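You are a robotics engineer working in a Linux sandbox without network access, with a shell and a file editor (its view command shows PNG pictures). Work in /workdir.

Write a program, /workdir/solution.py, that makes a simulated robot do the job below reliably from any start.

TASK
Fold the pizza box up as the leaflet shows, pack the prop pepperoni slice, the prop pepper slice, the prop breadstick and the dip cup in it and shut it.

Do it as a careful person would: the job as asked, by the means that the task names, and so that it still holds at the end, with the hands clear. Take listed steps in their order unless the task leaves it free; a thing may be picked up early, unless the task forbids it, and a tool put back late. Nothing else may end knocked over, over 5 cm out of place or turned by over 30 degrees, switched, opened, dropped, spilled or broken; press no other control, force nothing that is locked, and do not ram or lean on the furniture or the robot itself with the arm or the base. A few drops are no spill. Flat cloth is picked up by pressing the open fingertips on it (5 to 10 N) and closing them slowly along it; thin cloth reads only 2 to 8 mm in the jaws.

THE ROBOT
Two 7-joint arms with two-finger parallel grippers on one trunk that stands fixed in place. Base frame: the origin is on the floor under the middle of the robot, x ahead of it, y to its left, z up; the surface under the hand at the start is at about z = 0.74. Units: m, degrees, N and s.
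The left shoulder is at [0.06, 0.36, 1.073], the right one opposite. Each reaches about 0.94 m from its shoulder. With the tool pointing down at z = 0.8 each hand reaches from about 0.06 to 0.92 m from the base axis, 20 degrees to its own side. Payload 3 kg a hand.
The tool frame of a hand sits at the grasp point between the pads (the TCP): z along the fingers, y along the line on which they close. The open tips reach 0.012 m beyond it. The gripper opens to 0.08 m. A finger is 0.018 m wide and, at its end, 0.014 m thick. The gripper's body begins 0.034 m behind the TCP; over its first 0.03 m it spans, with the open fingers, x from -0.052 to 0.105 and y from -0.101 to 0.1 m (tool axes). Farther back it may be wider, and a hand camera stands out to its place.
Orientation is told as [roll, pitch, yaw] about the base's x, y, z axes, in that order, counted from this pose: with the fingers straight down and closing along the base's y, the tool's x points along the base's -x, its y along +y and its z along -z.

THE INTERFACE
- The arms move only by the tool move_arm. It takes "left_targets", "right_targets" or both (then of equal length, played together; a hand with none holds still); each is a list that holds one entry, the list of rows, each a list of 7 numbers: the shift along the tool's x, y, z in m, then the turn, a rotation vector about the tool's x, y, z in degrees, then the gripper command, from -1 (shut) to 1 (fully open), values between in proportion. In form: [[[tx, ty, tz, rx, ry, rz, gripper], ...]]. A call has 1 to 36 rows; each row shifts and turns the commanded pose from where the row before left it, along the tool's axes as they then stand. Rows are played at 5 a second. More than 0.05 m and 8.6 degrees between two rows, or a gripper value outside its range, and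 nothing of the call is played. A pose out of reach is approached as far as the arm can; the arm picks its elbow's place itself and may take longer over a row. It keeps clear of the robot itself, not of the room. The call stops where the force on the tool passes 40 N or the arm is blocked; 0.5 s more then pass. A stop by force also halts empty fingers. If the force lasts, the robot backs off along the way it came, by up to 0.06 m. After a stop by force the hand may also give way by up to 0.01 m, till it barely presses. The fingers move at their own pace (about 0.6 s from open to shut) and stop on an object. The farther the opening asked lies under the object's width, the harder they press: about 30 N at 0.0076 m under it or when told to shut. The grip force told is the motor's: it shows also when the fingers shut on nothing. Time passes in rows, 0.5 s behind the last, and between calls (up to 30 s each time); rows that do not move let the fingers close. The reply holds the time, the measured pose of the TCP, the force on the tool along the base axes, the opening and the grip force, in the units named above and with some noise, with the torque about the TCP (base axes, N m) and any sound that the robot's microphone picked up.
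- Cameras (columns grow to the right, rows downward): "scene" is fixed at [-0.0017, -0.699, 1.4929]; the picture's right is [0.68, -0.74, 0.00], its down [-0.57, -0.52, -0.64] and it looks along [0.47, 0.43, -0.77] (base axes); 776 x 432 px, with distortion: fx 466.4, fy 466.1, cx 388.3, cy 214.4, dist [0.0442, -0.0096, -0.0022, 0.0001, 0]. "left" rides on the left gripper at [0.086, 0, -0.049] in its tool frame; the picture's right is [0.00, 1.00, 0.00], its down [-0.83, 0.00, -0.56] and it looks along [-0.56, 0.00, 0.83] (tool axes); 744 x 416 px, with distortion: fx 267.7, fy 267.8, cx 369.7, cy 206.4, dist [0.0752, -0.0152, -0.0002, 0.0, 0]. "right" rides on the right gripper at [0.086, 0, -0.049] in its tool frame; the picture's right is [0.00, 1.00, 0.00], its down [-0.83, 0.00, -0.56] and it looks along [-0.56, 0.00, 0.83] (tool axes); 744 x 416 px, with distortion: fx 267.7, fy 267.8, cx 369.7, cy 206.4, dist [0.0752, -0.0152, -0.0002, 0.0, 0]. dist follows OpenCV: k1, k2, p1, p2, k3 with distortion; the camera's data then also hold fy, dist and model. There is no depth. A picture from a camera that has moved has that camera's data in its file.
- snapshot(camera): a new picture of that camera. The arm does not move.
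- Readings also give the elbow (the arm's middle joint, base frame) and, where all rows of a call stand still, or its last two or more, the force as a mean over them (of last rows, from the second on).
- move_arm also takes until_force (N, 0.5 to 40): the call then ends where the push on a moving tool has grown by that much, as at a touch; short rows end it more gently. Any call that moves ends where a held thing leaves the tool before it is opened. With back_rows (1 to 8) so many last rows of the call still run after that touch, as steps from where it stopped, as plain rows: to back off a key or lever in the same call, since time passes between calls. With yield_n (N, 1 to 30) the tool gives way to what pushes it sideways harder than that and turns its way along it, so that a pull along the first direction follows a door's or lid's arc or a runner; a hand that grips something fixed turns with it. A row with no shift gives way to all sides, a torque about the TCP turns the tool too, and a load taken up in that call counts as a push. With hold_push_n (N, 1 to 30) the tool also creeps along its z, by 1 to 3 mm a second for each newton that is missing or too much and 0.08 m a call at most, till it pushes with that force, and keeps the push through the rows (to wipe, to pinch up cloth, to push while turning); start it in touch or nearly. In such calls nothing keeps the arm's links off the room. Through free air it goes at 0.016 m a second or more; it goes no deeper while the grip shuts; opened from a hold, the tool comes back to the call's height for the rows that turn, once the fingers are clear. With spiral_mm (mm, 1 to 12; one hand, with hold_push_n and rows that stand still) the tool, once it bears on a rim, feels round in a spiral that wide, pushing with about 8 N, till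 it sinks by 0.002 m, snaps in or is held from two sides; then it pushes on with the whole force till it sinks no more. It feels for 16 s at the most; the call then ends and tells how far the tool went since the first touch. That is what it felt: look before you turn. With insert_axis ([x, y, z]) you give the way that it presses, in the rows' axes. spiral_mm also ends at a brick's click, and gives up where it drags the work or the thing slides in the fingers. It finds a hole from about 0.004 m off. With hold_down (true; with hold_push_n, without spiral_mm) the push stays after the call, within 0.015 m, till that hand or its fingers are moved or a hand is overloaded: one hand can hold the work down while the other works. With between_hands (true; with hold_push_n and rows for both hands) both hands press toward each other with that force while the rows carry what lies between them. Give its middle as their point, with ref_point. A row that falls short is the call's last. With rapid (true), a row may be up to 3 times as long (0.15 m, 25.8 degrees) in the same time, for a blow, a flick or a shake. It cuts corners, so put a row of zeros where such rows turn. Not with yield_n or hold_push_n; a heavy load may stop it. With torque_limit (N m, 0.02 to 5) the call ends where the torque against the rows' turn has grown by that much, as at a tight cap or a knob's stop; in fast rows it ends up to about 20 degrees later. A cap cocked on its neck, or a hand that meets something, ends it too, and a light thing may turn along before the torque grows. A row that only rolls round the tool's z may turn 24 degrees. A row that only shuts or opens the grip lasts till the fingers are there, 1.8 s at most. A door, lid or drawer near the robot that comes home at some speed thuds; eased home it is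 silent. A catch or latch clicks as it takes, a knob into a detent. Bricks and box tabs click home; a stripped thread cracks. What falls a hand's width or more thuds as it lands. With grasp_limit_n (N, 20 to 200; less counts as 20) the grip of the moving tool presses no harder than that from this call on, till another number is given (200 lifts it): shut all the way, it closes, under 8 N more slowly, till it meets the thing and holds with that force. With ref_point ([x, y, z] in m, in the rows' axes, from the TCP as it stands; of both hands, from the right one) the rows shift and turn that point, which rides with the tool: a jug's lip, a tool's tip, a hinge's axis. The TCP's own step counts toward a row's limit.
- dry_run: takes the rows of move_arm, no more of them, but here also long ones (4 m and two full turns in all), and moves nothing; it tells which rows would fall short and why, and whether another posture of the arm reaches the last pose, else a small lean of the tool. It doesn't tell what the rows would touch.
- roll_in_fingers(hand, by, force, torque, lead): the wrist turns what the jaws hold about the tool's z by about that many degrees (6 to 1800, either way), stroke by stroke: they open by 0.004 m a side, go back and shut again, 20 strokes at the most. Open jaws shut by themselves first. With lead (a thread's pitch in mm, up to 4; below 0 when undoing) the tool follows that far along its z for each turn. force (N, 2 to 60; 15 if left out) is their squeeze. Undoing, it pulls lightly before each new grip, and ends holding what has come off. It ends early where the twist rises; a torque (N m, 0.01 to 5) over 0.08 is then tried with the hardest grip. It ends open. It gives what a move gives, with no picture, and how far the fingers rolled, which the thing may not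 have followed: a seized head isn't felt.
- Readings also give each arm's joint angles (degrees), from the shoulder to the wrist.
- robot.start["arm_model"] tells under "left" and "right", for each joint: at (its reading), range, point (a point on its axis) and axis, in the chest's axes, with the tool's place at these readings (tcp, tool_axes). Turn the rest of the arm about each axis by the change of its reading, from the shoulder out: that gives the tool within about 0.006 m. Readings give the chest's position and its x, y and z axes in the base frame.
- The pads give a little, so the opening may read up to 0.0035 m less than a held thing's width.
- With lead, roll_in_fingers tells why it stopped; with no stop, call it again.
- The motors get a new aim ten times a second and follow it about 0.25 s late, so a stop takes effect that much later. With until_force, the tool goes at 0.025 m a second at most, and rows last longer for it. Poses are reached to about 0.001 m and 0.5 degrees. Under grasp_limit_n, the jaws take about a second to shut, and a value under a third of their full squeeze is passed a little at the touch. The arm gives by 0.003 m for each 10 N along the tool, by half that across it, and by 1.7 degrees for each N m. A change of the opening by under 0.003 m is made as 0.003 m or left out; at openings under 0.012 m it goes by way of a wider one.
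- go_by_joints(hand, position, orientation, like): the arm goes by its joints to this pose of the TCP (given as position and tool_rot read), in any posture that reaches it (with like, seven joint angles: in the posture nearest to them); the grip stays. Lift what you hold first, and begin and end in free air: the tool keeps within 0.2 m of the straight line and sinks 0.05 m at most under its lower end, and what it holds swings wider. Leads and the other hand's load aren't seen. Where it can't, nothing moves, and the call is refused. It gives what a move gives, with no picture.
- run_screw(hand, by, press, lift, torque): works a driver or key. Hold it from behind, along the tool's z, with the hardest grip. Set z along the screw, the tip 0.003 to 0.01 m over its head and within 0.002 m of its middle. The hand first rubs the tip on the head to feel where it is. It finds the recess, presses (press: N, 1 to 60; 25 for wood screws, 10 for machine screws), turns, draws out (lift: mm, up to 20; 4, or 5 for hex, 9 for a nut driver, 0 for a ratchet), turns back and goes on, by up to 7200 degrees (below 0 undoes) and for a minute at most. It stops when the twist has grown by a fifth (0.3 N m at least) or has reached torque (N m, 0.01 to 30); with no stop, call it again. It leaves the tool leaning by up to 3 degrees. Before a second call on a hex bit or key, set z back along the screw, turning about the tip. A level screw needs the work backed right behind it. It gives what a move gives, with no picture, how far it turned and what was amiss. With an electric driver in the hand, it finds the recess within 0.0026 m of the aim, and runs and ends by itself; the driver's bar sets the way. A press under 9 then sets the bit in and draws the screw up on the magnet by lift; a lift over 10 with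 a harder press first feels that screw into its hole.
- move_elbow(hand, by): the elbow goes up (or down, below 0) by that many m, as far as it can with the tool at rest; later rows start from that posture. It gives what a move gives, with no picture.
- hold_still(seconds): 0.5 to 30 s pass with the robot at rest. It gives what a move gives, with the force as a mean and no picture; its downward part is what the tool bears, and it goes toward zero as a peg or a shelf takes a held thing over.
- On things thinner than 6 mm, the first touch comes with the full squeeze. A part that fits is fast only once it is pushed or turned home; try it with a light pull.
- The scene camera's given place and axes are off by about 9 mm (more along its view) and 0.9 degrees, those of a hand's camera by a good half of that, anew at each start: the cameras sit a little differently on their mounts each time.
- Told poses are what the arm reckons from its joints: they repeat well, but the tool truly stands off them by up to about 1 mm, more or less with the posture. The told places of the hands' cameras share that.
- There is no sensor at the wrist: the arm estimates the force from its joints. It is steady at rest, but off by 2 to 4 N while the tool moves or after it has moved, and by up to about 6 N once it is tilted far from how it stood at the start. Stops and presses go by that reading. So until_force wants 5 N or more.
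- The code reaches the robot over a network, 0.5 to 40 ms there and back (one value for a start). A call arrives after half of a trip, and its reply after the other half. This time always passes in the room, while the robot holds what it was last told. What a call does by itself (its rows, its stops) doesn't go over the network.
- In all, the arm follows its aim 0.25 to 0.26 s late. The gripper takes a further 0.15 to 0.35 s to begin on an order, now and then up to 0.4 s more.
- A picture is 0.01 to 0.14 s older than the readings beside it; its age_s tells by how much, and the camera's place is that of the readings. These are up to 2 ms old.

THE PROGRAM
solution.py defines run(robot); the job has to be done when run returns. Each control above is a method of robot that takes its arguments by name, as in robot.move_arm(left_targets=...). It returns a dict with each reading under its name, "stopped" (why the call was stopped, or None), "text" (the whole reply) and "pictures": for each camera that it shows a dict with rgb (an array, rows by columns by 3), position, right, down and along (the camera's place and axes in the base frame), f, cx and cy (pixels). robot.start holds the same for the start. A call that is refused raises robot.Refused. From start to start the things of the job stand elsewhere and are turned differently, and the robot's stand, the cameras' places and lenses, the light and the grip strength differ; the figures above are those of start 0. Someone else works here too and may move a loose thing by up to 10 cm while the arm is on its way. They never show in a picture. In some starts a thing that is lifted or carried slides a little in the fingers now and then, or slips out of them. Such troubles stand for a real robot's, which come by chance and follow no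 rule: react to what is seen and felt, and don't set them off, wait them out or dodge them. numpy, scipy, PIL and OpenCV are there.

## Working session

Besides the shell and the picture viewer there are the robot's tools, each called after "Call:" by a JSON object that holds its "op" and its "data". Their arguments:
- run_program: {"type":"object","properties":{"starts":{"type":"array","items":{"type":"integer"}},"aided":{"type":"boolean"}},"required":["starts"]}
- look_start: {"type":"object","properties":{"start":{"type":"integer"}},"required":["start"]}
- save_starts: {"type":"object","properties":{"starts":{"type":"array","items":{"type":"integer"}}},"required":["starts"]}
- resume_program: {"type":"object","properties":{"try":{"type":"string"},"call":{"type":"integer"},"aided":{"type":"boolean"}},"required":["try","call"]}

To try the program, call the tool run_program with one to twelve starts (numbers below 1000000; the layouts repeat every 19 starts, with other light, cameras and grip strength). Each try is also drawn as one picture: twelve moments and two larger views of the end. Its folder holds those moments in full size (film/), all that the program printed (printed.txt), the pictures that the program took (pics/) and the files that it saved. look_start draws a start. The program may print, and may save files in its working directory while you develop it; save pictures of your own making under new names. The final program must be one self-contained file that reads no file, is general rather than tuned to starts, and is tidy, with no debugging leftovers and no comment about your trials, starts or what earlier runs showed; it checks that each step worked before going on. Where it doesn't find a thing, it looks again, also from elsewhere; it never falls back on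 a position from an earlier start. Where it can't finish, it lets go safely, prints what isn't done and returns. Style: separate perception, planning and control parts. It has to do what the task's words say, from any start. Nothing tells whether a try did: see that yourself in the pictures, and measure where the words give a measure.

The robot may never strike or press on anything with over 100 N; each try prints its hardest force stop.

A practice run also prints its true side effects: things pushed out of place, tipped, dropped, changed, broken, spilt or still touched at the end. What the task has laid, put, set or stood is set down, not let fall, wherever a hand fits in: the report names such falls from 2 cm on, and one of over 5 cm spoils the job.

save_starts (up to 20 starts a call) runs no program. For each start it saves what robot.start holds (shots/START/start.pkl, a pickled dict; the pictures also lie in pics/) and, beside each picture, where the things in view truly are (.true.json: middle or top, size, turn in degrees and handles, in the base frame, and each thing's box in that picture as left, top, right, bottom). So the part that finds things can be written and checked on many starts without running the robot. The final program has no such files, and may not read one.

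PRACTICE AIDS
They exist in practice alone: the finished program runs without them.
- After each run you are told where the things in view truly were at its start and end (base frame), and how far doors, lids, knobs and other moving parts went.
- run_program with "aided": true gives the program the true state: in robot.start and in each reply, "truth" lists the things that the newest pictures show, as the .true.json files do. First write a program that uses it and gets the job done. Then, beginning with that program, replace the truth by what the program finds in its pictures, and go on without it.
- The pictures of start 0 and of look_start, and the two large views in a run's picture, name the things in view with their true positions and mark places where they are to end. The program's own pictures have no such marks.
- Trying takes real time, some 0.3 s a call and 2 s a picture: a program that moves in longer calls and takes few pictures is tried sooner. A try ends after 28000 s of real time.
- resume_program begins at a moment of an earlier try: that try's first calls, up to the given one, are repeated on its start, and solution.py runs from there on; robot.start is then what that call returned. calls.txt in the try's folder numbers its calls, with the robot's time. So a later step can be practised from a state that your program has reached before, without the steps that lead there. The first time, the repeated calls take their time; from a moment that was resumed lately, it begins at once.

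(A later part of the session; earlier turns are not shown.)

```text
truly, at the start (base frame, m): pizza box middle [0.43, -0.162, 0.741], turned -171.0 degrees; prop pepperoni slice middle [0.478, 0.301, 0.751], turned 151.0 degrees; pizza box inside top [0.431, -0.164, 0.743], turned -171.0 degrees; prop pepper slice middle [0.555, 0.113, 0.751], turned 15.0 degrees; prop breadstick middle [0.75, 0.205, 0.751], turned 164.0 degrees; dip cup middle [0.747, 0.051, 0.753], turned -28.0 degrees; leaflet middle [0.806, -0.277, 0.873], turned -98.0 degrees; pizza box left back ear middle [0.566, -0.263, 0.741], turned to 0.0 degrees (shut 90.0, open 0.0); pizza box left side middle [0.546, -0.143, 0.741], turned to 0.0 degrees (shut 90.0, open 0.0); pizza box left lid wing middle [0.576, -0.384, 0.741], turned to 0.0 degrees (shut 90.0, open 0.0); pizza box back wall middle [0.45, -0.283, 0.741], turned to -0.0 degrees (shut 90.0, open 0.0); pizza box lid middle [0.47, -0.398, 0.741], turned to 0.0 degrees (shut 90.0, open 0.0); pizza box left front ear middle [0.526, -0.022, 0.741], turned to -0.0 degrees (shut 90.0, open 0.0); pizza box front wall middle [0.41, -0.041, 0.741], turned to -0.0 degrees (shut 90.0, open 0.0); pizza box right back ear middle [0.335, -0.301, 0.741], turned to 0.0 degrees (shut 90.0, open 0.0); pizza box right side middle [0.315, -0.181, 0.741], turned to 0.0 degrees (shut 90.0, open 0.0)
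truly, at the end (base frame, m): pizza box middle [0.438, 0.092, 0.741], turned -179.0 degrees; pizza box wall top middle [0.437, 0.185, 0.793], turned to 85.1 degrees (shut 90.0, open 0.0); pizza box right front ear middle [0.374, 0.184, 0.767], turned to 89.6 degrees (shut 90.0, open 0.0); pizza box lid flap middle [0.437, 0.177, 0.775], turned to 88.1 degrees (shut 90.0, open 0.0); pizza box front wall middle [0.437, 0.189, 0.767], turned to 89.5 degrees (shut 90.0, open 0.0); pizza box inner wall middle [0.437, 0.181, 0.768], turned to 94.1 degrees (shut 90.0, open 0.0); pizza box lid middle [0.438, 0.084, 0.794], turned to 91.4 degrees (shut 90.0, open 0.0); pizza box right lid wing middle [0.352, 0.087, 0.774], turned to 94.7 degrees (shut 90.0, open 0.0); pizza box right side middle [0.346, 0.091, 0.767], turned to 89.4 degrees (shut 90.0, open 0.0); pizza box left side middle [0.53, 0.093, 0.767], turned to 89.5 degrees (shut 90.0, open 0.0); pizza box right back ear middle [0.376, -0.003, 0.767], turned to 89.4 degrees (shut 90.0, open 0.0); pizza box back wall middle [0.439, -0.006, 0.767], turned to 87.5 degrees (shut 90.0, open 0.0)
truly, parts that move: pizza box left back ear turns from 90 (shut) to 0 (open) degrees: 0 at the start, -27.9 to 148.6 on the way, 89.4 at the end; pizza box left side turns from 90 (shut) to 0 (open) degrees: 0 at the start, 0 to 146.8 on the way, 89.5 at the end; pizza box left lid wing turns from 90 (shut) to 0 (open) degrees: 0 at the start, 0 to 159.4 on the way, 94.9 at the end; pizza box back wall turns from 90 (shut) to 0 (open) degrees: -0 at the start, -0.9 to 90.5 on the way, 87.5 at the end; pizza box lid turns from 90 (shut) to 0 (open) degrees: 0 at the start, -1.5 to 91.6 on the way, 91.4 at the end; pizza box left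 front ear turns from 90 (shut) to 0 (open) degrees: -0 at the start, -27.9 to 148.4 on the way, 89.6 at the end; pizza box front wall turns from 90 (shut) to 0 (open) degrees: -0 at the start, -0.1 to 91.2 on the way, 89.5 at the end; pizza box right back ear turns from 90 (shut) to 0 (open) degrees: 0 at the start, -17 to 151.1 on the way, 89.4 at the end
shut the lid: a pose was out of reach
ALL DONE
clicks 2 cpu 29 real 1307s

start 40: the program ran to its end; ended at 892 s after 878 calls; force stops 0; side effects: none; picture: runs/092_start40/film.png
truly, at the start (base frame, m): pizza box middle [0.619, -0.096, 0.741], turned 175.0 degrees; prop pepperoni slice middle [0.863, 0.255, 0.751], turned -178.0 degrees; pizza box inside top [0.619, -0.098, 0.743], turned 175.0 degrees; prop pepper slice middle [0.635, 0.196, 0.751], turned -89.0 degrees; prop breadstick middle [0.702, 0.346, 0.751], turned 120.0 degrees; dip cup middle [0.475, 0.231, 0.753], turned 51.0 degrees; pizza box right side middle [0.502, -0.086, 0.741], turned to 0.0 degrees (shut 90.0, open 0.0); pizza box right back ear middle [0.493, -0.208, 0.741], turned to 0.0 degrees (shut 90.0, open 0.0); pizza box back wall middle [0.609, -0.218, 0.741], turned to -0.0 degrees (shut 90.0, open 0.0); pizza box right front ear middle [0.512, 0.036, 0.741], turned to -0.0 degrees (shut 90.0, open 0.0); pizza box front wall middle [0.629, 0.026, 0.741], turned to -0.0 degrees (shut 90.0, open 0.0); pizza box inner wall middle [0.633, 0.083, 0.741], turned to 0.0 degrees (shut 90.0, open 0.0); pizza box wall top middle [0.631, 0.055, 0.741], turned to -0.0 degrees (shut 90.0, open 0.0); pizza box left side middle [0.736, -0.105, 0.741], turned to 0.0 degrees (shut 90.0, open 0.0); pizza box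 left back ear middle [0.726, -0.227, 0.741], turned to 0.0 degrees (shut 90.0, open 0.0); pizza box right lid wing middle [0.493, -0.329, 0.741], turned to 0.0 degrees (shut 90.0, open 0.0)
truly, at the end (base frame, m): pizza box middle [0.491, 0.095, 0.741], turned -178.0 degrees; pizza box wall top middle [0.488, 0.189, 0.793], turned to 84.9 degrees (shut 90.0, open 0.0); pizza box right front ear middle [0.426, 0.187, 0.767], turned to 89.6 degrees (shut 90.0, open 0.0); pizza box lid flap middle [0.488, 0.181, 0.774], turned to 87.9 degrees (shut 90.0, open 0.0); pizza box front wall middle [0.488, 0.192, 0.767], turned to 89.5 degrees (shut 90.0, open 0.0); pizza box inner wall middle [0.488, 0.185, 0.768], turned to 94.2 degrees (shut 90.0, open 0.0); pizza box lid middle [0.491, 0.088, 0.794], turned to 91.7 degrees (shut 90.0, open 0.0); pizza box right lid wing middle [0.406, 0.089, 0.774], turned to 94.6 degrees (shut 90.0, open 0.0); pizza box right side middle [0.399, 0.093, 0.767], turned to 89.6 degrees (shut 90.0, open 0.0); pizza box left side middle [0.583, 0.098, 0.767], turned to 89.5 degrees (shut 90.0, open 0.0); pizza box right back ear middle [0.431, 0.0, 0.767], turned to 89.4 degrees (shut 90.0, open 0.0); pizza box back wall middle [0.494, -0.002, 0.767], turned to 87.5 degrees (shut 90.0, open 0.0)
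truly, parts that move: pizza box right side turns from 90 (shut) to 0 (open) degrees: 0 at the start, 0 to 142.9 on the way, 89.6 at the end; pizza box right back ear turns from 90 (shut) to 0 (open) degrees: 0 at the start, -18.6 to 151 on the way, 89.4 at the end; pizza box back wall turns from 90 (shut) to 0 (open) degrees: -0 at the start, -0.7 to 90.5 on the way, 87.5 at the end; pizza box right front ear turns from 90 (shut) to 0 (open) degrees: -0 at the start, -18.7 to 148.1 on the way, 89.6 at the end; pizza box front wall turns from 90 (shut) to 0 (open) degrees: -0 at the start, -0 to 91 on the way, 89.5 at the end; pizza box inner wall turns from 90 (shut) to 0 (open) degrees: 0 at the start, 0 to 108.9 on the way, 94.2 at the end; pizza box wall top turns from 90 (shut) to 0 (open) degrees: -0 at the start, -0 to 98.3 on the way, 84.9 at the end; pizza box left side turns from 90 (shut) to 0 (open) degrees: 0 at the start, 0 to 146.6 on the way, 89.5 at the end
pack the pepperoni slice: stopped in row 1 (left hand): the held thing left the tool; the commanded pose is now the measured one
shut the lid: a pose was out of reach
ALL DONE
clicks 2 cpu 28 real 1313s

start 41: the program ran to its end; ended at 912 s after 878 calls; force stops 1, the hardest at 40 N; side effects: none; picture: runs/092_start41/film.png
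truly, at the start (base frame, m): pizza box middle [0.643, -0.117, 0.741], turned 150.0 degrees; prop pepperoni slice middle [0.478, 0.217, 0.751], turned 111.0 degrees; pizza box inside top [0.643, -0.119, 0.743], turned 150.0 degrees; prop pepper slice middle [0.646, 0.308, 0.751], turned 128.0 degrees; prop breadstick middle [0.779, 0.35, 0.751], turned -109.0 degrees; dip cup middle [0.541, 0.36, 0.753], turned -30.0 degrees; pizza box left side middle [0.745, -0.176, 0.741], turned to 0.0 degrees (shut 90.0, open 0.0); pizza box back wall middle [0.582, -0.223, 0.741], turned to -0.0 degrees (shut 90.0, open 0.0); pizza box front wall middle [0.705, -0.012, 0.741], turned to -0.0 degrees (shut 90.0, open 0.0); pizza box right side middle [0.542, -0.058, 0.741], turned to 0.0 degrees (shut 90.0, open 0.0); pizza box left back ear middle [0.683, -0.282, 0.741], turned to 0.0 degrees (shut 90.0, open 0.0); pizza box left front ear middle [0.806, -0.07, 0.741], turned to -0.0 degrees (shut 90.0, open 0.0); pizza box wall top middle [0.719, 0.013, 0.741], turned to -0.0 degrees (shut 90.0, open 0.0); pizza box inner wall middle [0.734, 0.038, 0.741], turned to 0.0 degrees (shut 90.0, open 0.0); pizza box right back ear middle [0.481, -0.164, 0.741], turned to 0.0 degrees (shut 90.0, open 0.0); pizza box right front ear middle [0.604, 0.047, 0.741], turned to -0.0 degrees (shut 90.0, open 0.0)
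truly, at the end (base frame, m): pizza box wall top middle [0.487, 0.185, 0.793], turned to 82.6 degrees (shut 90.0, open 0.0); pizza box right front ear middle [0.424, 0.183, 0.767], turned to 89.6 degrees (shut 90.0, open 0.0); pizza box front wall middle [0.487, 0.188, 0.767], turned to 89.5 degrees (shut 90.0, open 0.0); pizza box inner wall middle [0.487, 0.181, 0.768], turned to 96.5 degrees (shut 90.0, open 0.0); pizza box lid flap middle [0.487, 0.177, 0.765], turned to 87.0 degrees (shut 90.0, open 0.0); pizza box lid middle [0.489, 0.085, 0.789], turned to 93.0 degrees (shut 90.0, open 0.0); pizza box right side middle [0.398, 0.089, 0.767], turned to 89.5 degrees (shut 90.0, open 0.0); pizza box right lid wing middle [0.404, 0.086, 0.769], turned to 93.8 degrees (shut 90.0, open 0.0); pizza box left side middle [0.581, 0.094, 0.767], turned to 89.5 degrees (shut 90.0, open 0.0); pizza box right back ear middle [0.429, -0.004, 0.767], turned to 89.5 degrees (shut 90.0, open 0.0); pizza box back wall middle [0.492, -0.006, 0.767], turned to 89.0 degrees (shut 90.0, open 0.0)
truly, parts that move: pizza box left side turns from 90 (shut) to 0 (open) degrees: 0 at the start, 0 to 146.2 on the way, 89.5 at the end; pizza box back wall turns from 90 (shut) to 0 (open) degrees: -0 at the start, -0.8 to 90.5 on the way, 89 at the end; pizza box front wall turns from 90 (shut) to 0 (open) degrees: -0 at the start, -0 to 91.2 on the way, 89.5 at the end; pizza box right side turns from 90 (shut) to 0 (open) degrees: 0 at the start, 0 to 143.3 on the way, 89.5 at the end; pizza box left back ear turns from 90 (shut) to 0 (open) degrees: 0 at the start, -27.8 to 147.9 on the way, 89.7 at the end; pizza box left front ear turns from 90 (shut) to 0 (open) degrees: -0 at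 the start, -27.8 to 149.1 on the way, 89.6 at the end; pizza box wall top turns from 90 (shut) to 0 (open) degrees: -0 at the start, -0 to 98 on the way, 82.6 at the end; pizza box inner wall turns from 90 (shut) to 0 (open) degrees: 0 at the start, 0 to 109 on the way, 96.5 at the end
pack the breadstick: the prop is not where it was seen
ALL DONE
clicks 2 cpu 29 real 1359s

start 55: the program ran to its end; ended at 852 s after 818 calls; force stops 0; side effects: none; picture: runs/092_start55/film.png
truly, at the start (base frame, m): pizza box middle [0.636, -0.101, 0.741], turned 164.0 degrees; prop pepperoni slice middle [0.745, 0.213, 0.751], turned 155.0 degrees; pizza box inside top [0.636, -0.102, 0.743], turned 164.0 degrees; prop pepper slice middle [0.873, 0.287, 0.751], turned 67.0 degrees; prop breadstick middle [0.732, 0.391, 0.751], turned 45.0 degrees; dip cup middle [0.562, 0.351, 0.753], turned 148.0 degrees; pizza box right side middle [0.524, -0.068, 0.741], turned to 0.0 degrees (shut 90.0, open 0.0); pizza box right back ear middle [0.49, -0.185, 0.741], turned to 0.0 degrees (shut 90.0, open 0.0); pizza box right front ear middle [0.558, 0.05, 0.741], turned to -0.0 degrees (shut 90.0, open 0.0); pizza box back wall middle [0.602, -0.218, 0.741], turned to -0.0 degrees (shut 90.0, open 0.0); pizza box right lid wing middle [0.466, -0.304, 0.741], turned to 0.0 degrees (shut 90.0, open 0.0); pizza box front wall middle [0.67, 0.017, 0.741], turned to -0.0 degrees (shut 90.0, open 0.0); pizza box inner wall middle [0.686, 0.072, 0.741], turned to 0.0 degrees (shut 90.0, open 0.0); pizza box wall top middle [0.678, 0.045, 0.741], turned to -0.0 degrees (shut 90.0, open 0.0)
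truly, at the end (base frame, m): pizza box middle [0.531, 0.141, 0.741], turned -179.0 degrees; pizza box wall top middle [0.529, 0.234, 0.793], turned to 82.3 degrees (shut 90.0, open 0.0); pizza box right front ear middle [0.466, 0.232, 0.767], turned to 89.6 degrees (shut 90.0, open 0.0); pizza box front wall middle [0.528, 0.237, 0.767], turned to 89.5 degrees (shut 90.0, open 0.0); pizza box inner wall middle [0.529, 0.23, 0.768], turned to 96.8 degrees (shut 90.0, open 0.0); pizza box lid flap middle [0.529, 0.226, 0.765], turned to 85.4 degrees (shut 90.0, open 0.0); pizza box lid middle [0.531, 0.133, 0.789], turned to 94.4 degrees (shut 90.0, open 0.0); pizza box right side middle [0.439, 0.138, 0.767], turned to 89.7 degrees (shut 90.0, open 0.0); pizza box right lid wing middle [0.446, 0.134, 0.769], turned to 94.7 degrees (shut 90.0, open 0.0); pizza box left side middle [0.623, 0.143, 0.767], turned to 89.6 degrees (shut 90.0, open 0.0); pizza box right back ear middle [0.47, 0.046, 0.767], turned to 89.5 degrees (shut 90.0, open 0.0); pizza box back wall middle [0.533, 0.043, 0.767], turned to 87.7 degrees (shut 90.0, open 0.0)
truly, parts that move: pizza box right side turns from 90 (shut) to 0 (open) degrees: 0 at the start, 0 to 143.1 on the way, 89.7 at the end; pizza box right back ear turns from 90 (shut) to 0 (open) degrees: 0 at the start, -19.4 to 147.2 on the way, 89.5 at the end; pizza box right front ear turns from 90 (shut) to 0 (open) degrees: -0 at the start, -19.4 to 149.2 on the way, 89.6 at the end; pizza box back wall turns from 90 (shut) to 0 (open) degrees: -0 at the start, -0.6 to 90.5 on the way, 87.7 at the end; pizza box right lid wing turns from 90 (shut) to 0 (open) degrees: 0 at the start, 0 to 159 on the way, 94.7 at the end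; pizza box front wall turns from 90 (shut) to 0 (open) degrees: -0 at the start, -0 to 91.2 on the way, 89.5 at the end; pizza box inner wall turns from 90 (shut) to 0 (open) degrees: 0 at the start, 0 to 109.7 on the way, 96.8 at the end; pizza box wall top turns from 90 (shut) to 0 (open) degrees: -0 at the start, -0 to 98 on the way, 82.3 at the end
ALL DONE
clicks 2 cpu 29 real 1307s

start 56: the program ran to its end; ended at 879 s after 828 calls; force stops 0; side effects: none; picture: runs/092_start56/film.png
truly, at the start (base frame, m): pizza box middle [0.524, -0.144, 0.741], turned -170.0 degrees; prop pepperoni slice middle [0.861, 0.182, 0.751], turned 161.0 degrees; pizza box inside top [0.524, -0.146, 0.743], turned -170.0 degrees; prop pepper slice middle [0.727, 0.154, 0.751], turned 60.0 degrees; prop breadstick middle [0.772, -0.083, 0.751], turned -6.0 degrees; dip cup middle [0.736, 0.028, 0.753], turned -133.0 degrees; pizza box back wall middle [0.545, -0.265, 0.741], turned to -0.0 degrees (shut 90.0, open 0.0); pizza box left back ear middle [0.66, -0.244, 0.741], turned to 0.0 degrees (shut 90.0, open 0.0); pizza box right back ear middle [0.43, -0.285, 0.741], turned to 0.0 degrees (shut 90.0, open 0.0); pizza box lid middle [0.565, -0.38, 0.741], turned to 0.0 degrees (shut 90.0, open 0.0); pizza box left side middle [0.639, -0.124, 0.741], turned to 0.0 degrees (shut 90.0, open 0.0); pizza box left lid wing middle [0.671, -0.365, 0.741], turned to 0.0 degrees (shut 90.0, open 0.0); pizza box right side middle [0.409, -0.165, 0.741], turned to 0.0 degrees (shut 90.0, open 0.0); pizza box right lid wing middle [0.46, -0.402, 0.741], turned to 0.0 degrees (shut 90.0, open 0.0); pizza box front wall middle [0.503, -0.024, 0.741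], turned to -0.0 degrees (shut 90.0, open 0.0); pizza box left front ear middle [0.618, -0.004, 0.741], turned to -0.0 degrees (shut 90.0, open 0.0)
truly, at the end (base frame, m): pizza box middle [0.489, 0.09, 0.741], turned -178.0 degrees; pizza box wall top middle [0.486, 0.184, 0.793], turned to 84.3 degrees (shut 90.0, open 0.0); pizza box right front ear middle [0.424, 0.181, 0.767], turned to 89.6 degrees (shut 90.0, open 0.0); pizza box front wall middle [0.486, 0.187, 0.767], turned to 89.5 degrees (shut 90.0, open 0.0); pizza box inner wall middle [0.486, 0.18, 0.768], turned to 94.8 degrees (shut 90.0, open 0.0); pizza box lid flap middle [0.486, 0.175, 0.765], turned to 86.0 degrees (shut 90.0, open 0.0); pizza box lid middle [0.49, 0.083, 0.789], turned to 93.9 degrees (shut 90.0, open 0.0); pizza box right side middle [0.398, 0.087, 0.767], turned to 89.7 degrees (shut 90.0, open 0.0); pizza box right lid wing middle [0.404, 0.083, 0.769], turned to 95.3 degrees (shut 90.0, open 0.0); pizza box left side middle [0.581, 0.093, 0.767], turned to 89.6 degrees (shut 90.0, open 0.0); pizza box right back ear middle [0.43, -0.006, 0.767], turned to 89.5 degrees (shut 90.0, open 0.0); pizza box back wall middle [0.493, -0.007, 0.767], turned to 88.1 degrees (shut 90.0, open 0.0)
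truly, parts that move: pizza box back wall turns from 90 (shut) to 0 (open) degrees: -0 at the start, -0.6 to 90.5 on the way, 88.1 at the end; pizza box left back ear turns from 90 (shut) to 0 (open) degrees: 0 at the start, -27 to 150 on the way, 90 at the end; pizza box right back ear turns from 90 (shut) to 0 (open) degrees: 0 at the start, -17.8 to 147.6 on the way, 89.5 at the end; pizza box lid turns from 90 (shut) to 0 (open) degrees: 0 at the start, -1.6 to 93.9 on the way, 93.9 at the end; pizza box left side turns from 90 (shut) to 0 (open) degrees: 0 at the start, 0 to 145.9 on the way, 89.6 at the end; pizza box left lid wing turns from 90 (shut) to 0 (open) degrees: 0 at the start, 0 to 157.9 on the way, 94 at the end; pizza box right side turns from 90 (shut) to 0 (open) degrees: 0 at the start, 0 to 142.5 on the way, 89.7 at the end; pizza box right lid wing turns from 90 (shut) to 0 (open) degrees: 0 at the start, 0 to 159.9 on the way, 95.3 at the end
ALL DONE
clicks 2 cpu 28 real 1318s

start 54: the program ran to its end; ended at 959 s after 938 calls; force stops 1, the hardest at 40 N; side effects: none; picture: runs/092_start54/film.png
truly, at the start (base frame, m): pizza box middle [0.546, -0.208, 0.741], turned 133.0 degrees; prop pepperoni slice middle [0.568, 0.071, 0.751], turned -172.0 degrees; pizza box inside top [0.545, -0.209, 0.743], turned 133.0 degrees; prop pepper slice middle [0.686, 0.042, 0.751], turned -131.0 degrees; prop breadstick middle [0.728, 0.142, 0.751], turned -50.0 degrees; dip cup middle [0.404, -0.006, 0.753], turned 176.0 degrees; pizza box left side middle [0.626, -0.293, 0.741], turned to 0.0 degrees (shut 90.0, open 0.0); pizza box back wall middle [0.456, -0.291, 0.741], turned to -0.0 degrees (shut 90.0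, open 0.0); pizza box left back ear middle [0.537, -0.376, 0.741], turned to 0.0 degrees (shut 90.0, open 0.0); pizza box front wall middle [0.635, -0.124, 0.741], turned to -0.0 degrees (shut 90.0, open 0.0); pizza box left front ear middle [0.715, -0.21, 0.741], turned to -0.0 degrees (shut 90.0, open 0.0); pizza box right side middle [0.466, -0.122, 0.741], turned to 0.0 degrees (shut 90.0, open 0.0); pizza box wall top middle [0.657, -0.105, 0.741], turned to -0.0 degrees (shut 90.0, open 0.0); pizza box right back ear middle [0.377, -0.205, 0.741], turned to 0.0 degrees (shut 90.0, open 0.0); pizza box inner wall middle [0.677, -0.085, 0.741], turned to 0.0 degrees (shut 90.0, open 0.0); pizza box right front ear middle [0.556, -0.038, 0.741], turned to -0.0 degrees (shut 90.0, open 0.0)
truly, at the end (base frame, m): pizza box middle [0.49, 0.095, 0.741], turned -178.0 degrees; pizza box wall top middle [0.487, 0.189, 0.793], turned to 84.4 degrees (shut 90.0, open 0.0); pizza box right front ear middle [0.425, 0.186, 0.767], turned to 89.6 degrees (shut 90.0, open 0.0); pizza box lid flap middle [0.487, 0.18, 0.775], turned to 88.0 degrees (shut 90.0, open 0.0); pizza box front wall middle [0.487, 0.192, 0.767], turned to 89.5 degrees (shut 90.0, open 0.0); pizza box inner wall middle [0.487, 0.185, 0.768], turned to 94.8 degrees (shut 90.0, open 0.0); pizza box lid middle [0.491, 0.088, 0.794], turned to 91.5 degrees (shut 90.0, open 0.0); pizza box right lid wing middle [0.405, 0.089, 0.774], turned to 95.1 degrees (shut 90.0, open 0.0); pizza box right side middle [0.399, 0.092, 0.767], turned to 89.5 degrees (shut 90.0, open 0.0); pizza box left side middle [0.582, 0.099, 0.767], turned to 89.5 degrees (shut 90.0, open 0.0); pizza box right back ear middle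 [0.431, -0.001, 0.767], turned to 89.4 degrees (shut 90.0, open 0.0); pizza box back wall middle [0.494, -0.002, 0.767], turned to 87.5 degrees (shut 90.0, open 0.0)
truly, parts that move: pizza box left side turns from 90 (shut) to 0 (open) degrees: 0 at the start, 0 to 146.3 on the way, 89.5 at the end; pizza box back wall turns from 90 (shut) to 0 (open) degrees: -0 at the start, -0.8 to 90.5 on the way, 87.5 at the end; pizza box left back ear turns from 90 (shut) to 0 (open) degrees: 0 at the start, -27.9 to 150.7 on the way, 89.4 at the end; pizza box front wall turns from 90 (shut) to 0 (open) degrees: -0 at the start, -0 to 91.2 on the way, 89.5 at the end; pizza box left front ear turns from 90 (shut) to 0 (open) degrees: -0 at the start, -27.9 to 148 on the way, 89.6 at the end; pizza box right side turns from 90 (shut) to 0 (open) degrees: 0 at the start, 0 to 142.8 on the way, 89.5 at the end; pizza box wall top turns from 90 (shut) to 0 (open) degrees: -0 at the start, -0 to 98.1 on the way, 84.4 at the end; pizza box right back ear turns from 90 (shut) to 0 (open) degrees: 0 at the start, -18.5 to 149.1 on the way, 89.4 at the end
shut the lid: a pose was out of reach
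ALL DONE
clicks 2 cpu 33 real 1457s
```

```bash
cd /workdir; cat dev/f.sh; for s in 38 41 54; do echo == $s; grep -n "passed its limit" runs/092_start$s/trace.txt | cut -c1-520; done; for s in 42 43 51 40 54; do echo == $s; grep "out of reach" runs/092_start$s/trace.txt | cut -c1-560; done
```

```text
# f START A B [RUN]
f(){ awk -v a=$2 -v b=$3 '$1>=a && $1<=b' /workdir/runs/${4:-080}_start$1/trace.txt | sed 's/ J\[[^]]*\] \[[^]]*\]//; s/ r \[[^]]*\] F\(\[[^]]*\]\) w[0-9.]*/ R\1/; s/ t=[0-9]* / /; s/  */ /g; s/pizza box/box/' | cut -c1-150; }
g(){ awk -v a=$2 -v b=$3 '$1>=a && $1<=b' /workdir/runs/${4:-080}_start$1/trace.txt | sed 's/ J\[[^]]*\] \[[^]]*\]//; s/ l \[[^]]*\] F\(\[[^]]*\]\) w[0-9.]*/ L\1/; s/ t=[0-9]* / /; s/  */ /g; s/pizza box/box/' | cut -c1-150; }
== 38
90:208 push:1350 t=180 l [415.3  78.4 239.9] F[-1.7 -1.1 -0.1] w79.4 r [ 285.2 -334.2   14.9] F[-0.9  1.1 -0.8] w0.0 J[ 47 -9 -8 143 -2 45 30] [ -1 12 6 168 10 23 3] stopped in row 10 (right hand): the force on the tool passed its limit at 40 N (the readings are from after the stop); the commanded pose is now the measured one
== 41
67:157 push:1350 t=138 l [410.4  35.8 241.2] F[ 1.2 -0.2 -1.6] w79.8 r [ 326.4 -327.5   13.9] F[-1.9 -1.2 -0.6] w1.8 J[ 27 -5 16 139 2 46 38] [ 6 14 2 168 10 10 1] stopped in row 10 (right hand): the force on the tool passed its limit at 40 N (the readings are from after the stop); the commanded pose is now the measured one
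== 54
82:189 push:1350 t=174 l [399.5 540.2 300.1] F[-1.1  1.1 -1.5] w79.4 r [ 302.3 -258.1   14.9] F[1.7 1.8 0.8] w4.6 J[ 17 -36 -43 149 -27 62 -6] [ 27 14 -5 162 37 27 2] stopped in row 10 (right hand): the force on the tool passed its limit at 40 N (the readings are from after the stop); the commanded pose is now the measured one
== 42
803 shut_lid:1560 t=825 l [479.5 340.4 102.6] F[-0.4  0.4  1. ] w60.0 r [488.1 117.3  78.9] F[ 1.3 -0.6  0.7] w60.0 J[ 105 -27 -118 147 36 36 -134] [164 -99 -91 103 -98 86 -5] right hand out of reach, approached as far as the arm can: row 8 (row 8: joint 1, 2 at its end (1 is at the shoulder); short by 0.011 m and 0.0 degrees)
== 43
978 shut_lid:1560 t=987 l [481.7 336.7 100.8] F[1.2 0.7 1.7] w59.5 r [488.6 117.   79.3] F[-1.3  0.8  1.1] w59.5 J[ 39 21 -49 142 72 65 -156] [164 -99 -91 103 -98 86 -5] right hand out of reach, approached as far as the arm can: row 8 (row 8: joint 1, 2 at its end (1 is at the shoulder); short by 0.01 m and 0.0 degrees)
== 51
802 shut_lid:1560 t=858 l [434.5 335.2 102.2] F[-0.5  0.6  0. ] w59.4 r [436.  126.1  79.1] F[ 1.1 -2.2 -0.3] w59.9 J[ 92 -28 -108 154 32 33 -134] [164 -99 -92 110 -99 86 3] right hand out of reach, approached as far as the arm can: row 9 (row 9: joint 1, 2 at its end (1 is at the shoulder); short by 0.012 m and 0.0 degrees)
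== 40
859 shut_lid:1560 t=876 l [481.8 339.  103.9] F[ 0.6 -1.9  0.4] w59.4 r [489.9 116.6  78.2] F[ 0.8 -0.8 -0.7] w59.7 J[ 39 20 -50 142 72 66 -155] [164 -99 -91 103 -98 86 -5] Fl=88 right hand out of reach, approached as far as the arm can: row 8 (row 8: joint 1, 2 at its end (1 is at the shoulder); short by 0.01 m and 0.0 degrees)
== 54
921 shut_lid:1560 t=944 l [481.7 338.9 102.5] F[-0.1 -2.6 -1.4] w59.5 r [490.9 116.6  78.4] F[0.  0.2 1.2] w59.5 J[ 18 15 -28 143 67 58 -153] [164 -99 -91 103 -98 85 -5] right hand out of reach, approached as far as the arm can: row 8 (row 8: joint 1, 2 at its end (1 is at the shoulder); short by 0.009 m and 0.0 degrees)
```

```bash
cd /workdir; cut -c1-420 runs/092_start49/looks.txt
```

```text
#26 t15 find places 500.0 q0.00 [ 684.7 -244.8   -2.1] err[ 0.2 -0.6 -0.1] 
#34 t26  q0.92 [ 685.7 -244.5   -2.1] err[ 1.2 -0.1 -0. ] 
  park pepperoni [577.8 170.8  48.7]->[674. 172.]
  park breadstic [677.4  10.5 269.9]->[750.  60.]
#82 t72  q0.87 [ 685.7 -244.6   -2.1] err[ 1.2 -0.2 -0. ] 
#107 t100  q0.92 [ 504.3 -245.9    2.2] err[ 1.3 -0.3 -0.1] 
#130 t122  q0.93 [ 498.3 -109.6    2.2] err[ 1.2 -0.2 -0.1] 
#172 t147  q0.96 [ 498.1 -109.8    2.2] err[ 1.  -0.3 -0. ] 
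#172 t147 lay  mounts [-2.3 -2.8  7.8 -0.2  0.1  0.1 -0.1  1.4 -7.9 -0.4  0.8  0.2] q0.96 [ 498.1 -109.8    2.2] err[ 1.  -0.3 -0. ] 
#222 t209  q0.85 [ 499.5 -110.3    3. ] err[ 0.7 -0.4  0. ] NS=84/84
#275 t272  q0.84 [ 498.5 -109.7    3.5] err[ 1.1 -0.6 -0.1] FS=87/87 FBE=-12/-13 FFE=-12/-13
#322 t333  q0.86 [ 498.  -110.     3.5] err[ 0.9 -0.7 -0.1] NFE=88/88 FFE=90/90
#369 t394  q0.92 [ 497.8 -110.2    3.6] err[ 0.8 -0.9  0. ] NBE=86/87 FBE=87/88
   SETBACK 399 fold_front:1476 t=422 l [492.3 -28.7  53.3] F[-3.2  1.1  3.8] w31.8 r [ 410.7 -173.5   34.6] F[ 0.  -0.8  1.4] w2.6 J[ 65 34 -22 119 24 31 29] [ 26 17 2 154 0 8 -65] In=19 stopped in row 2 (left hand): the force on the tool passed its limit at 40 N (the readings are from after the stop); the commanded pose is now the measured one
#422 t439  q0.78 [ 502.7 -150.1    3.2] err[ 1.1 -0.7 -0. ] Fr=52/52 Top=41/55 In=41/7
#441 t462  q0.79 [ 501.1 -109.6   -0. ] err[ 1.2 -0.9 -0. ] Top=42/55 In=42/7
   SETBACK 461 fold_front:1476 t=483 l [502.3 -24.8  45.6] F[-2.7  1.6  5.6] w46.6 r [ 410.1 -167.8   34.5] F[2.4 0.7 0.8] w2.6 J[ 62 36 -20 117 22 32 27] [ 31 18 -2 154 0 8 -61] In=110 Top=14 stopped in row 3 (left hand): the force on the tool passed its limit at 44 N (the readings are from after the stop); the commanded pose is now the measured one
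#486 t502  q0.60 [503.  -74.7   5.2] err[ 1.4 -1.9  0.2] Fr=23/33 Top=46/11 In=48/72 NS=74/75
   SETBACK 489 hover:1304 t=512 l [483.1 147.9 142.1] F[-0.6  0.7  0.9] w0.0 r [ 421.3 -369.4  240.4] F[0.3 0.6 1.1] w79.9 J[ 36 7 -9 142 1 31 -59] [ 0 -25 -2 159 -1 46 -1] 
#505 t522  q0.60 [503.4 -73.5   4.9] err[ 1.8 -0.7 -0.1] Top=43/11 In=46/72 NBE=71/70
#530 t546  q0.56 [ 504.8 -100.     4.9] err[ 1.4 -1.5  0.1] Fr=39/44 Top=46/20 In=48/72
#555 t567  q0.61 [504.5 -93.1  -1.9] err[1.2 0.2 0.1] Top=44/20 In=48/72
#632 t631  q0.70 [505.4 -93.7  -1.9] err[1.2 0.  0. ] Top=80/21 In=10/72 NS=84/85
#707 t695  q0.71 [506.8 -94.   -2.1] err[ 1.1 -0.2  0. ] Top=80/21 In=10/72
#784 t762  q0.70 [508.5 -94.7  -2.3] err[ 1.1 -0.5  0. ] Top=29/21 In=68/72
#861 t827  q0.67 [510.1 -96.3  -2.5] err[ 1.3 -1.4  0.1] 
   SETBACK 858 swing:1221 t=827 l [434.2  48.  240.6] F[-1.8 -0.2  1.8] w79.9 r [ 417.9 -351.2  240.6] F[1.  1.  0.7] w79.9 J[ 51 -3 -12 137 -1 46 38] [-14 -27 16 160 10 47 -4] 
```

```bash
cd /workdir; . dev/f.sh; f 49 370 402 092; echo; f 42 350 400 092 | grep -A16 raise_front | tail -32
```

```text
370 line_up:1290 l [482.1 139.7 161.8] F[-0.7 0.5 0.3] w0.0 R[1.3 0.4 0.5] 
372 hover:1304 l [482.1 139.7 161.8] F[-0.5 0.7 0.1] w0.0 R[1.2 0.6 0.9] 
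375 take_wall:1366 l [482.1 139.5 161.8] F[-1.4 1.5 1. ] w0.0 R[0.4 1.6 1. ] NS=90 
377 raise_front:1485 l [482.1 139.5 161.8] F[-1.5 1.4 1.1] w0.0 R[1.5 3.1 4.4] box[ 498 -112 24 -176] Bk=11 
379 raise_front:1486 l [485.2 96.8 38.5] F[0.7 4.5 2. ] w0.0 R[-0.5 -2. 1.1] box[ 497 -114 22 -176] Fr=2 
381 raise_front:1487 l [484.4 95.6 38.1] F[-1. 0.4 0.7] w0.0 R[3.9 0.7 2.5] box[ 499 -110 4 -177] In=7 Top=8 Fr=17 Bk=-0 
383 raise_front:1489 l [490.4 4.3 89.3] F[-0.8 1.6 3.2] w0.0 R[ 2. -1.4 1.9] box[ 499 -110 2 -177] In=5 Top=6 Fr=87 
385 raise_front:1490 l [489.6 21.1 73.9] F[-2. -0.4 5.6] w44.8 R[ 1.5 -1.6 2.3] 
387 fold_front:1466 l [490.7 4.7 70.7] F[-0.9 3.3 3.4] w44.4 R[ 1.1 -1.9 1.2] Top=14 In=12 Fr=91 NFE=91 
389 fold_front:1466 l [492.1 -4.7 69.2] F[0. 5.3 1.9] w44.0 R[ 0. -2.6 3. ] box[ 500 -112 2 -178] Top=25 NFE=100 FFE=94 
391 fold_front:1466 l [492.4 -15.5 69.6] F[0.3 4.4 3.8] w44.4 R[-0.6 -3.7 1.2] Top=36 NFE=106 FFE=97 
393 fold_front:1466 l [492.4 -22.7 66.2] F[-1.2 3.6 4.7] w41.1 R[ 1.1 -0.4 -0.4] Top=58 
395 fold_front:1476 l [492.5 -26.2 60.8] F[-2.7 2. 6.8] w38.1 R[ 1.9 -0.2 -0.1] Top=80 NFE=96 FS=88 
397 fold_front:1476 l [492.4 -29.2 54.7] F[-2. 1.3 6.6] w35.2 R[ 3.2 1.2 -1.3] box[ 499 -110 1 -177] Top=97 In=15 NFE=92 FFE=94 FS=90 
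399 fold_front:1476 l [492.3 -28.7 53.3] F[-3.2 1.1 3.8] w31.8 R[ 0. -0.8 1.4] In=19 stopped in row 2 (left hand): the force on the tool passed its li
401 let_go:1330 l [492.5 -28.6 53.3] F[-1.9 0.9 1.1] w31.8 R[ 0.6 -0.7 -0.2] 

375 raise_front:1485 l [496.4 142.9 161.1] F[ 0. -0.1 -0.3] w0.0 R[0.6 0.2 2.8] box[ 504 -110 22 -179] Bk=12 
377 raise_front:1486 l [497.7 99.5 37.3] F[0.8 3.7 1.1] w0.0 R[ 0.1 -0.3 0.8] 
379 raise_front:1487 l [497.3 98.7 37.4] F[ 0.3 2. -0.6] w0.0 R[ 2.8 -2.2 3.5] box[ 505 -108 4 -179] In=7 NS=92 Top=8 Fr=15 Bk=1 
381 raise_front:1489 l [499.6 8.2 88.9] F[-2.5 1.8 0.4] w0.0 R[ 1.3 -1.3 3.4] box[ 505 -109 1 -180] NS=90 Fr=85 
383 raise_front:1490 l [499.6 24. 72.9] F[-1.8 1. 0.9] w45.5 R[ 0.7 -1.3 2.9] Top=5 In=4 Fr=87 
385 fold_front:1466 l [501.2 8.2 70.1] F[-1.4 6.1 -0.3] w45.0 R[ 1. -2.3 3.9] Top=13 In=10 Fr=91 NFE=92 FFE=91 
387 fold_front:1466 l [501. -0.8 68.3] F[-0.3 7.6 -0.7] w44.5 R[ 0.4 -3.7 2.8] Top=24 In=12 NFE=99 FFE=94 
389 fold_front:1466 l [501.4 -11.6 69.1] F[0.1 6.7 2.2] w44.7 R[ 0.2 -4.1 2.9] box[ 506 -112 1 179] Top=33 NFE=107 FFE=96 
391 fold_front:1466 l [501.1 -18.9 66.5] F[-2.7 4.8 3.9] w41.8 R[ 0.8 -2.4 2.7] Top=56 NFE=104 FFE=98 
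393 fold_front:1476 l [501. -22.9 60. ] F[-2. 3.4 7.1] w37.7 R[ 2.5 -0.4 1.5] box[ 506 -109 1 180] Top=82 NFE=91 FS=88 
395 fold_front:1476 l [501.1 -26. 54.7] F[-2. 0.2 6.5] w34.8 R[ 1.3 -0.2 1.4] Top=98 In=15 FFE=93 FS=90 
397 fold_front:1476 l [501.1 -23.7 45.2] F[-0.8 -2.8 7.1] w30.0 R[2.5 1.7 0.2] In=36 
399 fold_front:1476 l [500.4 -23.5 35.8] F[ 0.3 -2.3 5.5] w30.0 R[2.4 2.7 1. ] In=47 FFE=91 
```

```bash
cd /workdir; . dev/f.sh; g 38 200 216 092; g 41 152 162 092; g 54 184 194 092; g 42 792 806 092; awk '$1>=790 && $1<=806' runs/092_start42/trace.txt | grep -o 'J\[[^]]*\] \[[^]]*\]'
```

```text
201 push:1346 L[-1.5 0.1 1.1] r [ 284.3 -333.8 142.4] F[ 1.3 -0.2 -1.5] w0.0 
203 hover:1304 L[-0.4 0.2 0.6] r [ 285.2 -334. 142.4] F[ 0.7 1.2 -1.5] w0.0 
206 push:1348 L[-1.1 0.6 0.6] r [ 284.6 -334.5 22. ] F[-0.2 1.4 -1.1] w0.0 
208 push:1350 L[-1.7 -1.1 -0.1] r [ 285.2 -334.2 14.9] F[-0.9 1.1 -0.8] w0.0 stopped in row 10 (right hand): the force on the tool passed its limit at
210 push:1354 L[-1.7 -1.1 -0.1] r [ 285.4 -334.2 17.8] F[ 0.1 0.8 -1.2] w0.0 
212 push:1356 L[-2. -1.9 0.7] r [ 334.9 -354.5 15.2] F[ 0. 0.1 -2. ] w0.0 box[479 -70 1 178] 
214 push:1358 L[-0.9 -0.5 0.7] r [ 330.5 -351.6 140.1] F[-0.5 0.4 -1.8] w0.0 
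216 go:1274 L[-1. -0.5 0.7] r [ 330.4 -351.6 140. ] F[-0.5 0.4 -1.8] w0.0 
152 hover:1304 L[ 0.8 -0.3 -1.5] r [ 326.3 -327.7 141.7] F[-1.1 -1.5 0.6] w0.0 
155 push:1348 L[ 0.8 -0.3 -1.4] r [ 326.2 -328. 20.7] F[-2.2 1. 1. ] w0.0 
157 push:1350 L[ 1.2 -0.2 -1.6] r [ 326.4 -327.5 13.9] F[-1.9 -1.2 -0.6] w1.8 stopped in row 10 (right hand): the force on the tool passed its limit a
159 push:1354 L[ 1.1 -0.3 -1.5] r [ 326.3 -327.4 16.4] F[-2.2 -1.4 -0.6] w0.0 
161 push:1356 L[ 1.3 -0.5 -1.7] r [ 366. -339.2 15.4] F[-2.2 2.1 -0.6] w0.0 box[ 497 -110 2 -178] 
184 hover:1304 L[-1.4 0. -1.4] r [ 301.6 -258.5 140.4] F[1.4 1.5 0.8] w0.0 
187 push:1348 L[-1.1 0.6 -1. ] r [ 301.5 -258.4 21.3] F[2. 0.3 1.5] w0.0 
189 push:1350 L[-1.1 1.1 -1.5] r [ 302.3 -258.1 14.9] F[1.7 1.8 0.8] w4.6 stopped in row 10 (right hand): the force on the tool passed its limit at 40
191 push:1354 L[-1.1 1.3 -1.6] r [ 300.8 -258.4 17.5] F[2.6 0.9 1.2] w0.0 
193 push:1356 L[-1.5 0.1 -0.9] r [ 374.5 -301.7 15.8] F[-0.2 1.1 1.5] w0.0 box[530 -91 2 174] 
793 shut_lid:1556 L[-0.8 0.6 0.7] r [491.1 35.6 70.6] F[0.3 0.1 2.7] w60.0 Lid=83 Fl=95 
795 shut_lid:1558 L[-0.9 -0.1 0.8] r [491. 36.2 67.4] F[ 1.1 -1. 5.4] w60.0 Lid=88 Fl=92 
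797 shut_lid:1558 L[-1.5 0.7 0.7] r [491. 36.4 65.6] F[ 0.4 -1.2 13.1] w60.0 Lid=92 Fl=89 
799 shut_lid:1558 L[-1.7 0.7 0.8] r [491.1 36.4 65.4] F[ 0.4 -1.3 19.6] w60.0 
801 shut_lid:1559 L[-1.6 0.8 0.6] r [491.4 36.5 65.4] F[ 1.2 -1. 19.5] w60.0 box[ 489 98 1 -178] breadstic[ 531 68 14 -178] 
803 shut_lid:1560 L[-0.4 0.4 1. ] r [488.1 117.3 78.9] F[ 1.3 -0.6 0.7] w60.0 right hand out of reach, approached as far as the arm can: row 8 (row 8:
805 draw_out:1336 L[-0.2 1.4 0.4] r [487.9 117.5 79. ] F[ 1.3 0.2 -0.3] w60.0 
J[ 124 -41 -117 146 43 14 -129] [ 164 -53 -121 117 -62 45 -13]
J[ 105 -27 -118 147 36 36 -134] [ 164 -53 -122 117 -62 45 -13]
J[ 105 -27 -118 147 36 36 -134] [ 164 -54 -121 116 -63 46 -12]
J[ 105 -27 -118 147 36 36 -134] [ 162 -58 -118 116 -67 49 -11]
J[ 105 -27 -118 147 36 36 -134] [ 162 -58 -118 116 -67 49 -11]
J[ 105 -27 -118 147 36 36 -134] [ 162 -58 -118 116 -67 49 -11]
J[ 105 -27 -118 147 36 36 -134] [164 -99 -91 103 -98 86 -5]
J[ 96 -19 -113 145 37 46 -135] [164 -98 -91 103 -98 86 -5]
```

```bash
cd /workdir; . dev/f.sh; f 49 401 414 092; echo; f 49 442 470 092; echo; f 49 556 626 092 | awk 'NF>0' | cut -c1-130
```

```text
401 let_go:1330 l [492.5 -28.6 53.3] F[-1.9 0.9 1.1] w31.8 R[ 0.6 -0.7 -0.2] 
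403 let_go:1330 l [492.5 -29.1 53.4] F[-1.7 -1. 2.1] w31.4 R[ 0.6 1.1 -0.2] FFE=92 
405 draw_out:1336 l [492. -29.1 141.3] F[-1. 0.2 -0.5] w32.9 R[0.1 1.9 0.6] box[ 502 -149 1 -177] NS=85 In=7 Top=55 NFE=88 Fr=52 FFE=90 FS=88 
407 draw_out:1338 l [491.9 90.7 142.3] F[-0.6 -0.4 0.9] w32.9 R[0.2 2.1 0.9] 
409 draw_out:1336 l [492.1 90.6 142.4] F[-0.6 0. 0.9] w32.9 R[3.2 1.7 0.2] 
411 draw_out:1338 l [492.1 90.5 142.4] F[-0.3 0.5 1.1] w32.9 R[1. 1.9 0.3] 
413 go:1274 l [492.1 90.3 142.4] F[-0.4 0.6 1.1] w32.9 R[1.1 1.9 0.1] 

442 line_up:1290 l [501.2 140.4 162.6] F[0. 0.4 1. ] w0.0 R[ 1. -0.4 1. ] 
444 hover:1304 l [501.2 140.3 162.6] F[0. 1.5 1.3] w0.0 R[2.7 0.7 0.8] 
447 take_wall:1366 l [501.5 140.5 162.6] F[0. 2.5 0.8] w0.0 R[1. 1.7 1.2] box[ 502 -108 2 -180] NS=90 
449 fold_front:1469 l [501.5 33.5 63.8] F[ 0.7 -0.5 2.6] w69.9 R[ 1.6 -0.3 1.1] Fr=40 
451 fold_front:1470 l [502.5 -23.2 60. ] F[1.1 9.8 2.3] w57.7 R[-1.8 -7.9 3.5] box[ 502 -113 4 179] In=13 Top=81 Fr=68 NS=91 
453 fold_front:1476 l [501.6 -25.7 58.9] F[-0.1 -0.2 1.7] w55.5 R[ 3.3 -0.5 4.6] box[ 503 -109 6 179] In=16 Top=87 Fr=73 FFE=92 
455 fold_front:1476 l [501.3 -28.8 52.3] F[0. 0.8 0.4] w54.0 R[2. 0.5 2.3] In=38 Top=78 Fr=78 FS=91 
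457 fold_front:1476 l [502.2 -25. 45.5] F[-2.5 3.8 9.6] w48.8 R[ 2.8 -2.3 1.6] box[ 502 -110 2 180] In=93 Top=31 FFE=89 FS=90 
459 fold_front:1476 l [502.3 -24.9 45.5] F[-7.7 7.1 27.5] w47.4 R[ 3. -2.8 1.7] In=104 Top=20 NS=90 
461 fold_front:1476 l [502.3 -24.8 45.6] F[-2.7 1.6 5.6] w46.6 R[2.4 0.7 0.8] In=110 Top=14 stopped in row 3 (left hand): the force on the tool passed
463 let_go:1330 l [502.6 -25. 45.8] F[-1.3 -0.3 2.6] w45.5 R[1.9 1.9 1.4] In=120 Top=3 
465 let_go:1330 l [502.6 -24.8 45.9] F[-2. 1.4 4.6] w45.1 R[1.8 0.5 1.4] In=122 Top=-0 
467 draw_out:1336 l [502.8 -25.2 140.8] F[ 0.4 1.9 -8.1] w44.8 R[ 0.2 -1.1 17.5] box[508 -94 51 179] In=126 Top=-11 Fr=58 FFE=87 NS=88 Bk=27 
469 draw_out:1338 l [503.4 93.4 141.7] F[-0.4 -0.2 1.1] w37.7 R[1.1 1.9 0.4] box[ 503 -71 2 -176] NBE=56 NS=75 In=72 Bk=4 Top=11 Fr=33 NFE=77 stopped 

556 line_up:1290 l [512.3 156.7 162.3] F[-0.2 0.7 0.2] w0.0 R[1.7 0.9 0.4] 
558 hover:1304 l [512.5 156.6 162.2] F[1.1 1. 1.4] w0.0 R[1.4 1.7 2.2] 
561 take_wall:1366 l [512.5 156.4 162.2] F[1.2 0.3 0.9] w0.0 R[-0.8 1.9 2.9] NS=90 NFE=88 Fr=41 
563 fold_front:1469 l [509. 49.6 63.8] F[-0.1 0. 2.4] w69.9 R[0.6 2.4 2.6] In=75 Top=22 Fr=39 
565 fold_front:1470 l [507.1 -10.6 60.2] F[0.8 1.8 1.6] w52.5 R[ 0.6 -0.1 2.6] box[505 -95 2 177] In=72 Fr=85 FFE=90 
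567 fold_front:1476 l [506.8 -9.5 59.6] F[0.6 1.4 0.7] w38.1 R[ 1.3 -0.5 3.4] Top=27 In=80 
569 fold_front:1476 l [506.9 -11.5 52.9] F[-0.8 2.5 2.7] w35.2 R[ 0.3 -0.6 3. ] In=91 Top=35 Fr=87 
571 fold_front:1476 l [506.7 -9.2 43.1] F[-1. 0.4 2.9] w30.3 R[-0.1 -0.3 2.3] In=101 Top=41 
573 fold_front:1476 l [507. -9.4 35. ] F[-0.1 0.8 3.4] w31.1 R[0.6 1.1 0.3] box[504 -93 1 178] In=104 Top=45 
575 fold_front:1476 l [507.3 -8.5 27.1] F[-1.1 -0.4 2.3] w27.4 R[0.7 1.4 0.5] In=109 Fr=89 Top=48 
577 fold_front:1476 l [507.3 -6.1 25.7] F[-1. -0.5 2.4] w23.7 R[1.1 2.6 0.7] In=113 
579 fold_front:1476 l [507.3 -6.1 27.4] F[0.1 0.3 0.5] w22.9 R[0.7 1.7 1.8] 
581 fold_front:1476 l [507.4 -4.6 27.3] F[0.1 0.5 0.4] w18.5 R[0.1 1.3 3.1] In=116 Top=50 
583 fold_front:1476 l [507.6 -2.5 27.5] F[-0.3 -0.7 0.7] w15.2 R[2.4 2.5 3.7] In=119 NFE=90 
585 pinch_front:1497 l [507.6 -0.5 26.7] F[-0.2 1.5 1.3] w8.9 R[1.3 0. 4. ] In=121 Top=58 
587 pinch_front:1498 l [507.7 -0.5 26.7] F[0.2 1.7 1.3] w8.9 R[ 0.7 -0.2 4.2] 
589 pinch_front:1497 l [507.3 -0.3 29. ] F[ 1.2 3. -1.3] w8.9 R[-0.6 -1.5 3.9] box[504 -93 3 178] 
591 pinch_front:1498 l [507.3 -0.3 29.1] F[ 0.9 2.9 -0.8] w8.9 R[-0.2 -1.4 3.6] 
593 click_front:1508 l [507.1 -0.2 29.1] F[ 1.2 2.8 -0.9] w8.9 R[-0.6 -1.2 4. ] 
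595 click_front:1511 l [507.9 -0.5 27.2] F[-0.2 1.2 2.2] w8.9 R[1. 1. 3.1] Top=60 
597 click_front:1511 l [507.8 -0.9 26.7] F[-2.1 2.9 7.9] w8.9 R[0.6 0.3 2.6] box[504 -94 1 178] In=120 
599 click_front:1511 l [507.9 -0.9 26.6] F[-1.8 3.1 13.3] w8.9 R[ 0.8 -0.4 2.7] 
601 click_front:1511 l [507.9 -0.9 26.6] F[-3.9 4.9 20. ] w8.9 R[ 1.3 -0.5 2.5] 
603 click_front:1511 l [508. -1. 26.3] F[-5.7 6.8 26.3] w8.9 R[ 1.7 -0.6 2.5] 
605 click_front:1511 l [508.8 -0.7 23.8] F[-4.6 8.8 26.8] w8.9 R[ 1.7 -0.9 2.6] 
607 click_front:1511 l [508.9 -1.1 23. ] F[-6.5 10.5 31.5] w8.9 R[ 2.2 -0.9 2.5] In=118 Top=62 
609 click_front:1514 l [508.9 -1.1 23. ] F[-1. 3.2 6.9] w8.9 R[-0.2 -0.9 4. ] 
611 let_go:1330 l [508.6 -1.5 23.7] F[0.2 1.3 4.6] w32.2 R[0.6 0.7 3.2] In=107 Top=57 
613 click_front:1516 l [507.5 -3.6 73.2] F[-0.6 1.8 3.1] w0.0 R[1.8 3.4 2.2] In=88 Top=30 Fr=42 NFE=88 
615 click_front:1518 l [507.4 -4.7 66.9] F[-5.2 2.4 24.2] w0.0 R[3.1 2.3 1. ] In=93 Top=32 NFE=92 FFE=94 FS=90 
617 lift:1244 l [507.1 -2.8 141. ] F[-0.2 1. 1. ] w0.0 R[1.2 1.4 2.2] In=72 Top=21 FFE=90 NFE=88 FS=88 
619 let_go:1330 l [507.3 -3. 141. ] F[-0.5 1.1 0.6] w0.0 R[1.5 1.7 0.6] NS=85 
621 lift:1244 l [507.3 -3. 141. ] F[0.1 0.5 1.1] w0.0 R[1.9 0.7 1.3] 
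623 go:1274 l [507.2 -3. 141. ] F[0. 0.5 1.1] w0.0 R[1.8 0.5 1.3] 
625 go:1274 l [509. 46.7 141.3] F[0.7 0.7 2.1] w0.0 R[1.8 2. 0.9] 
```

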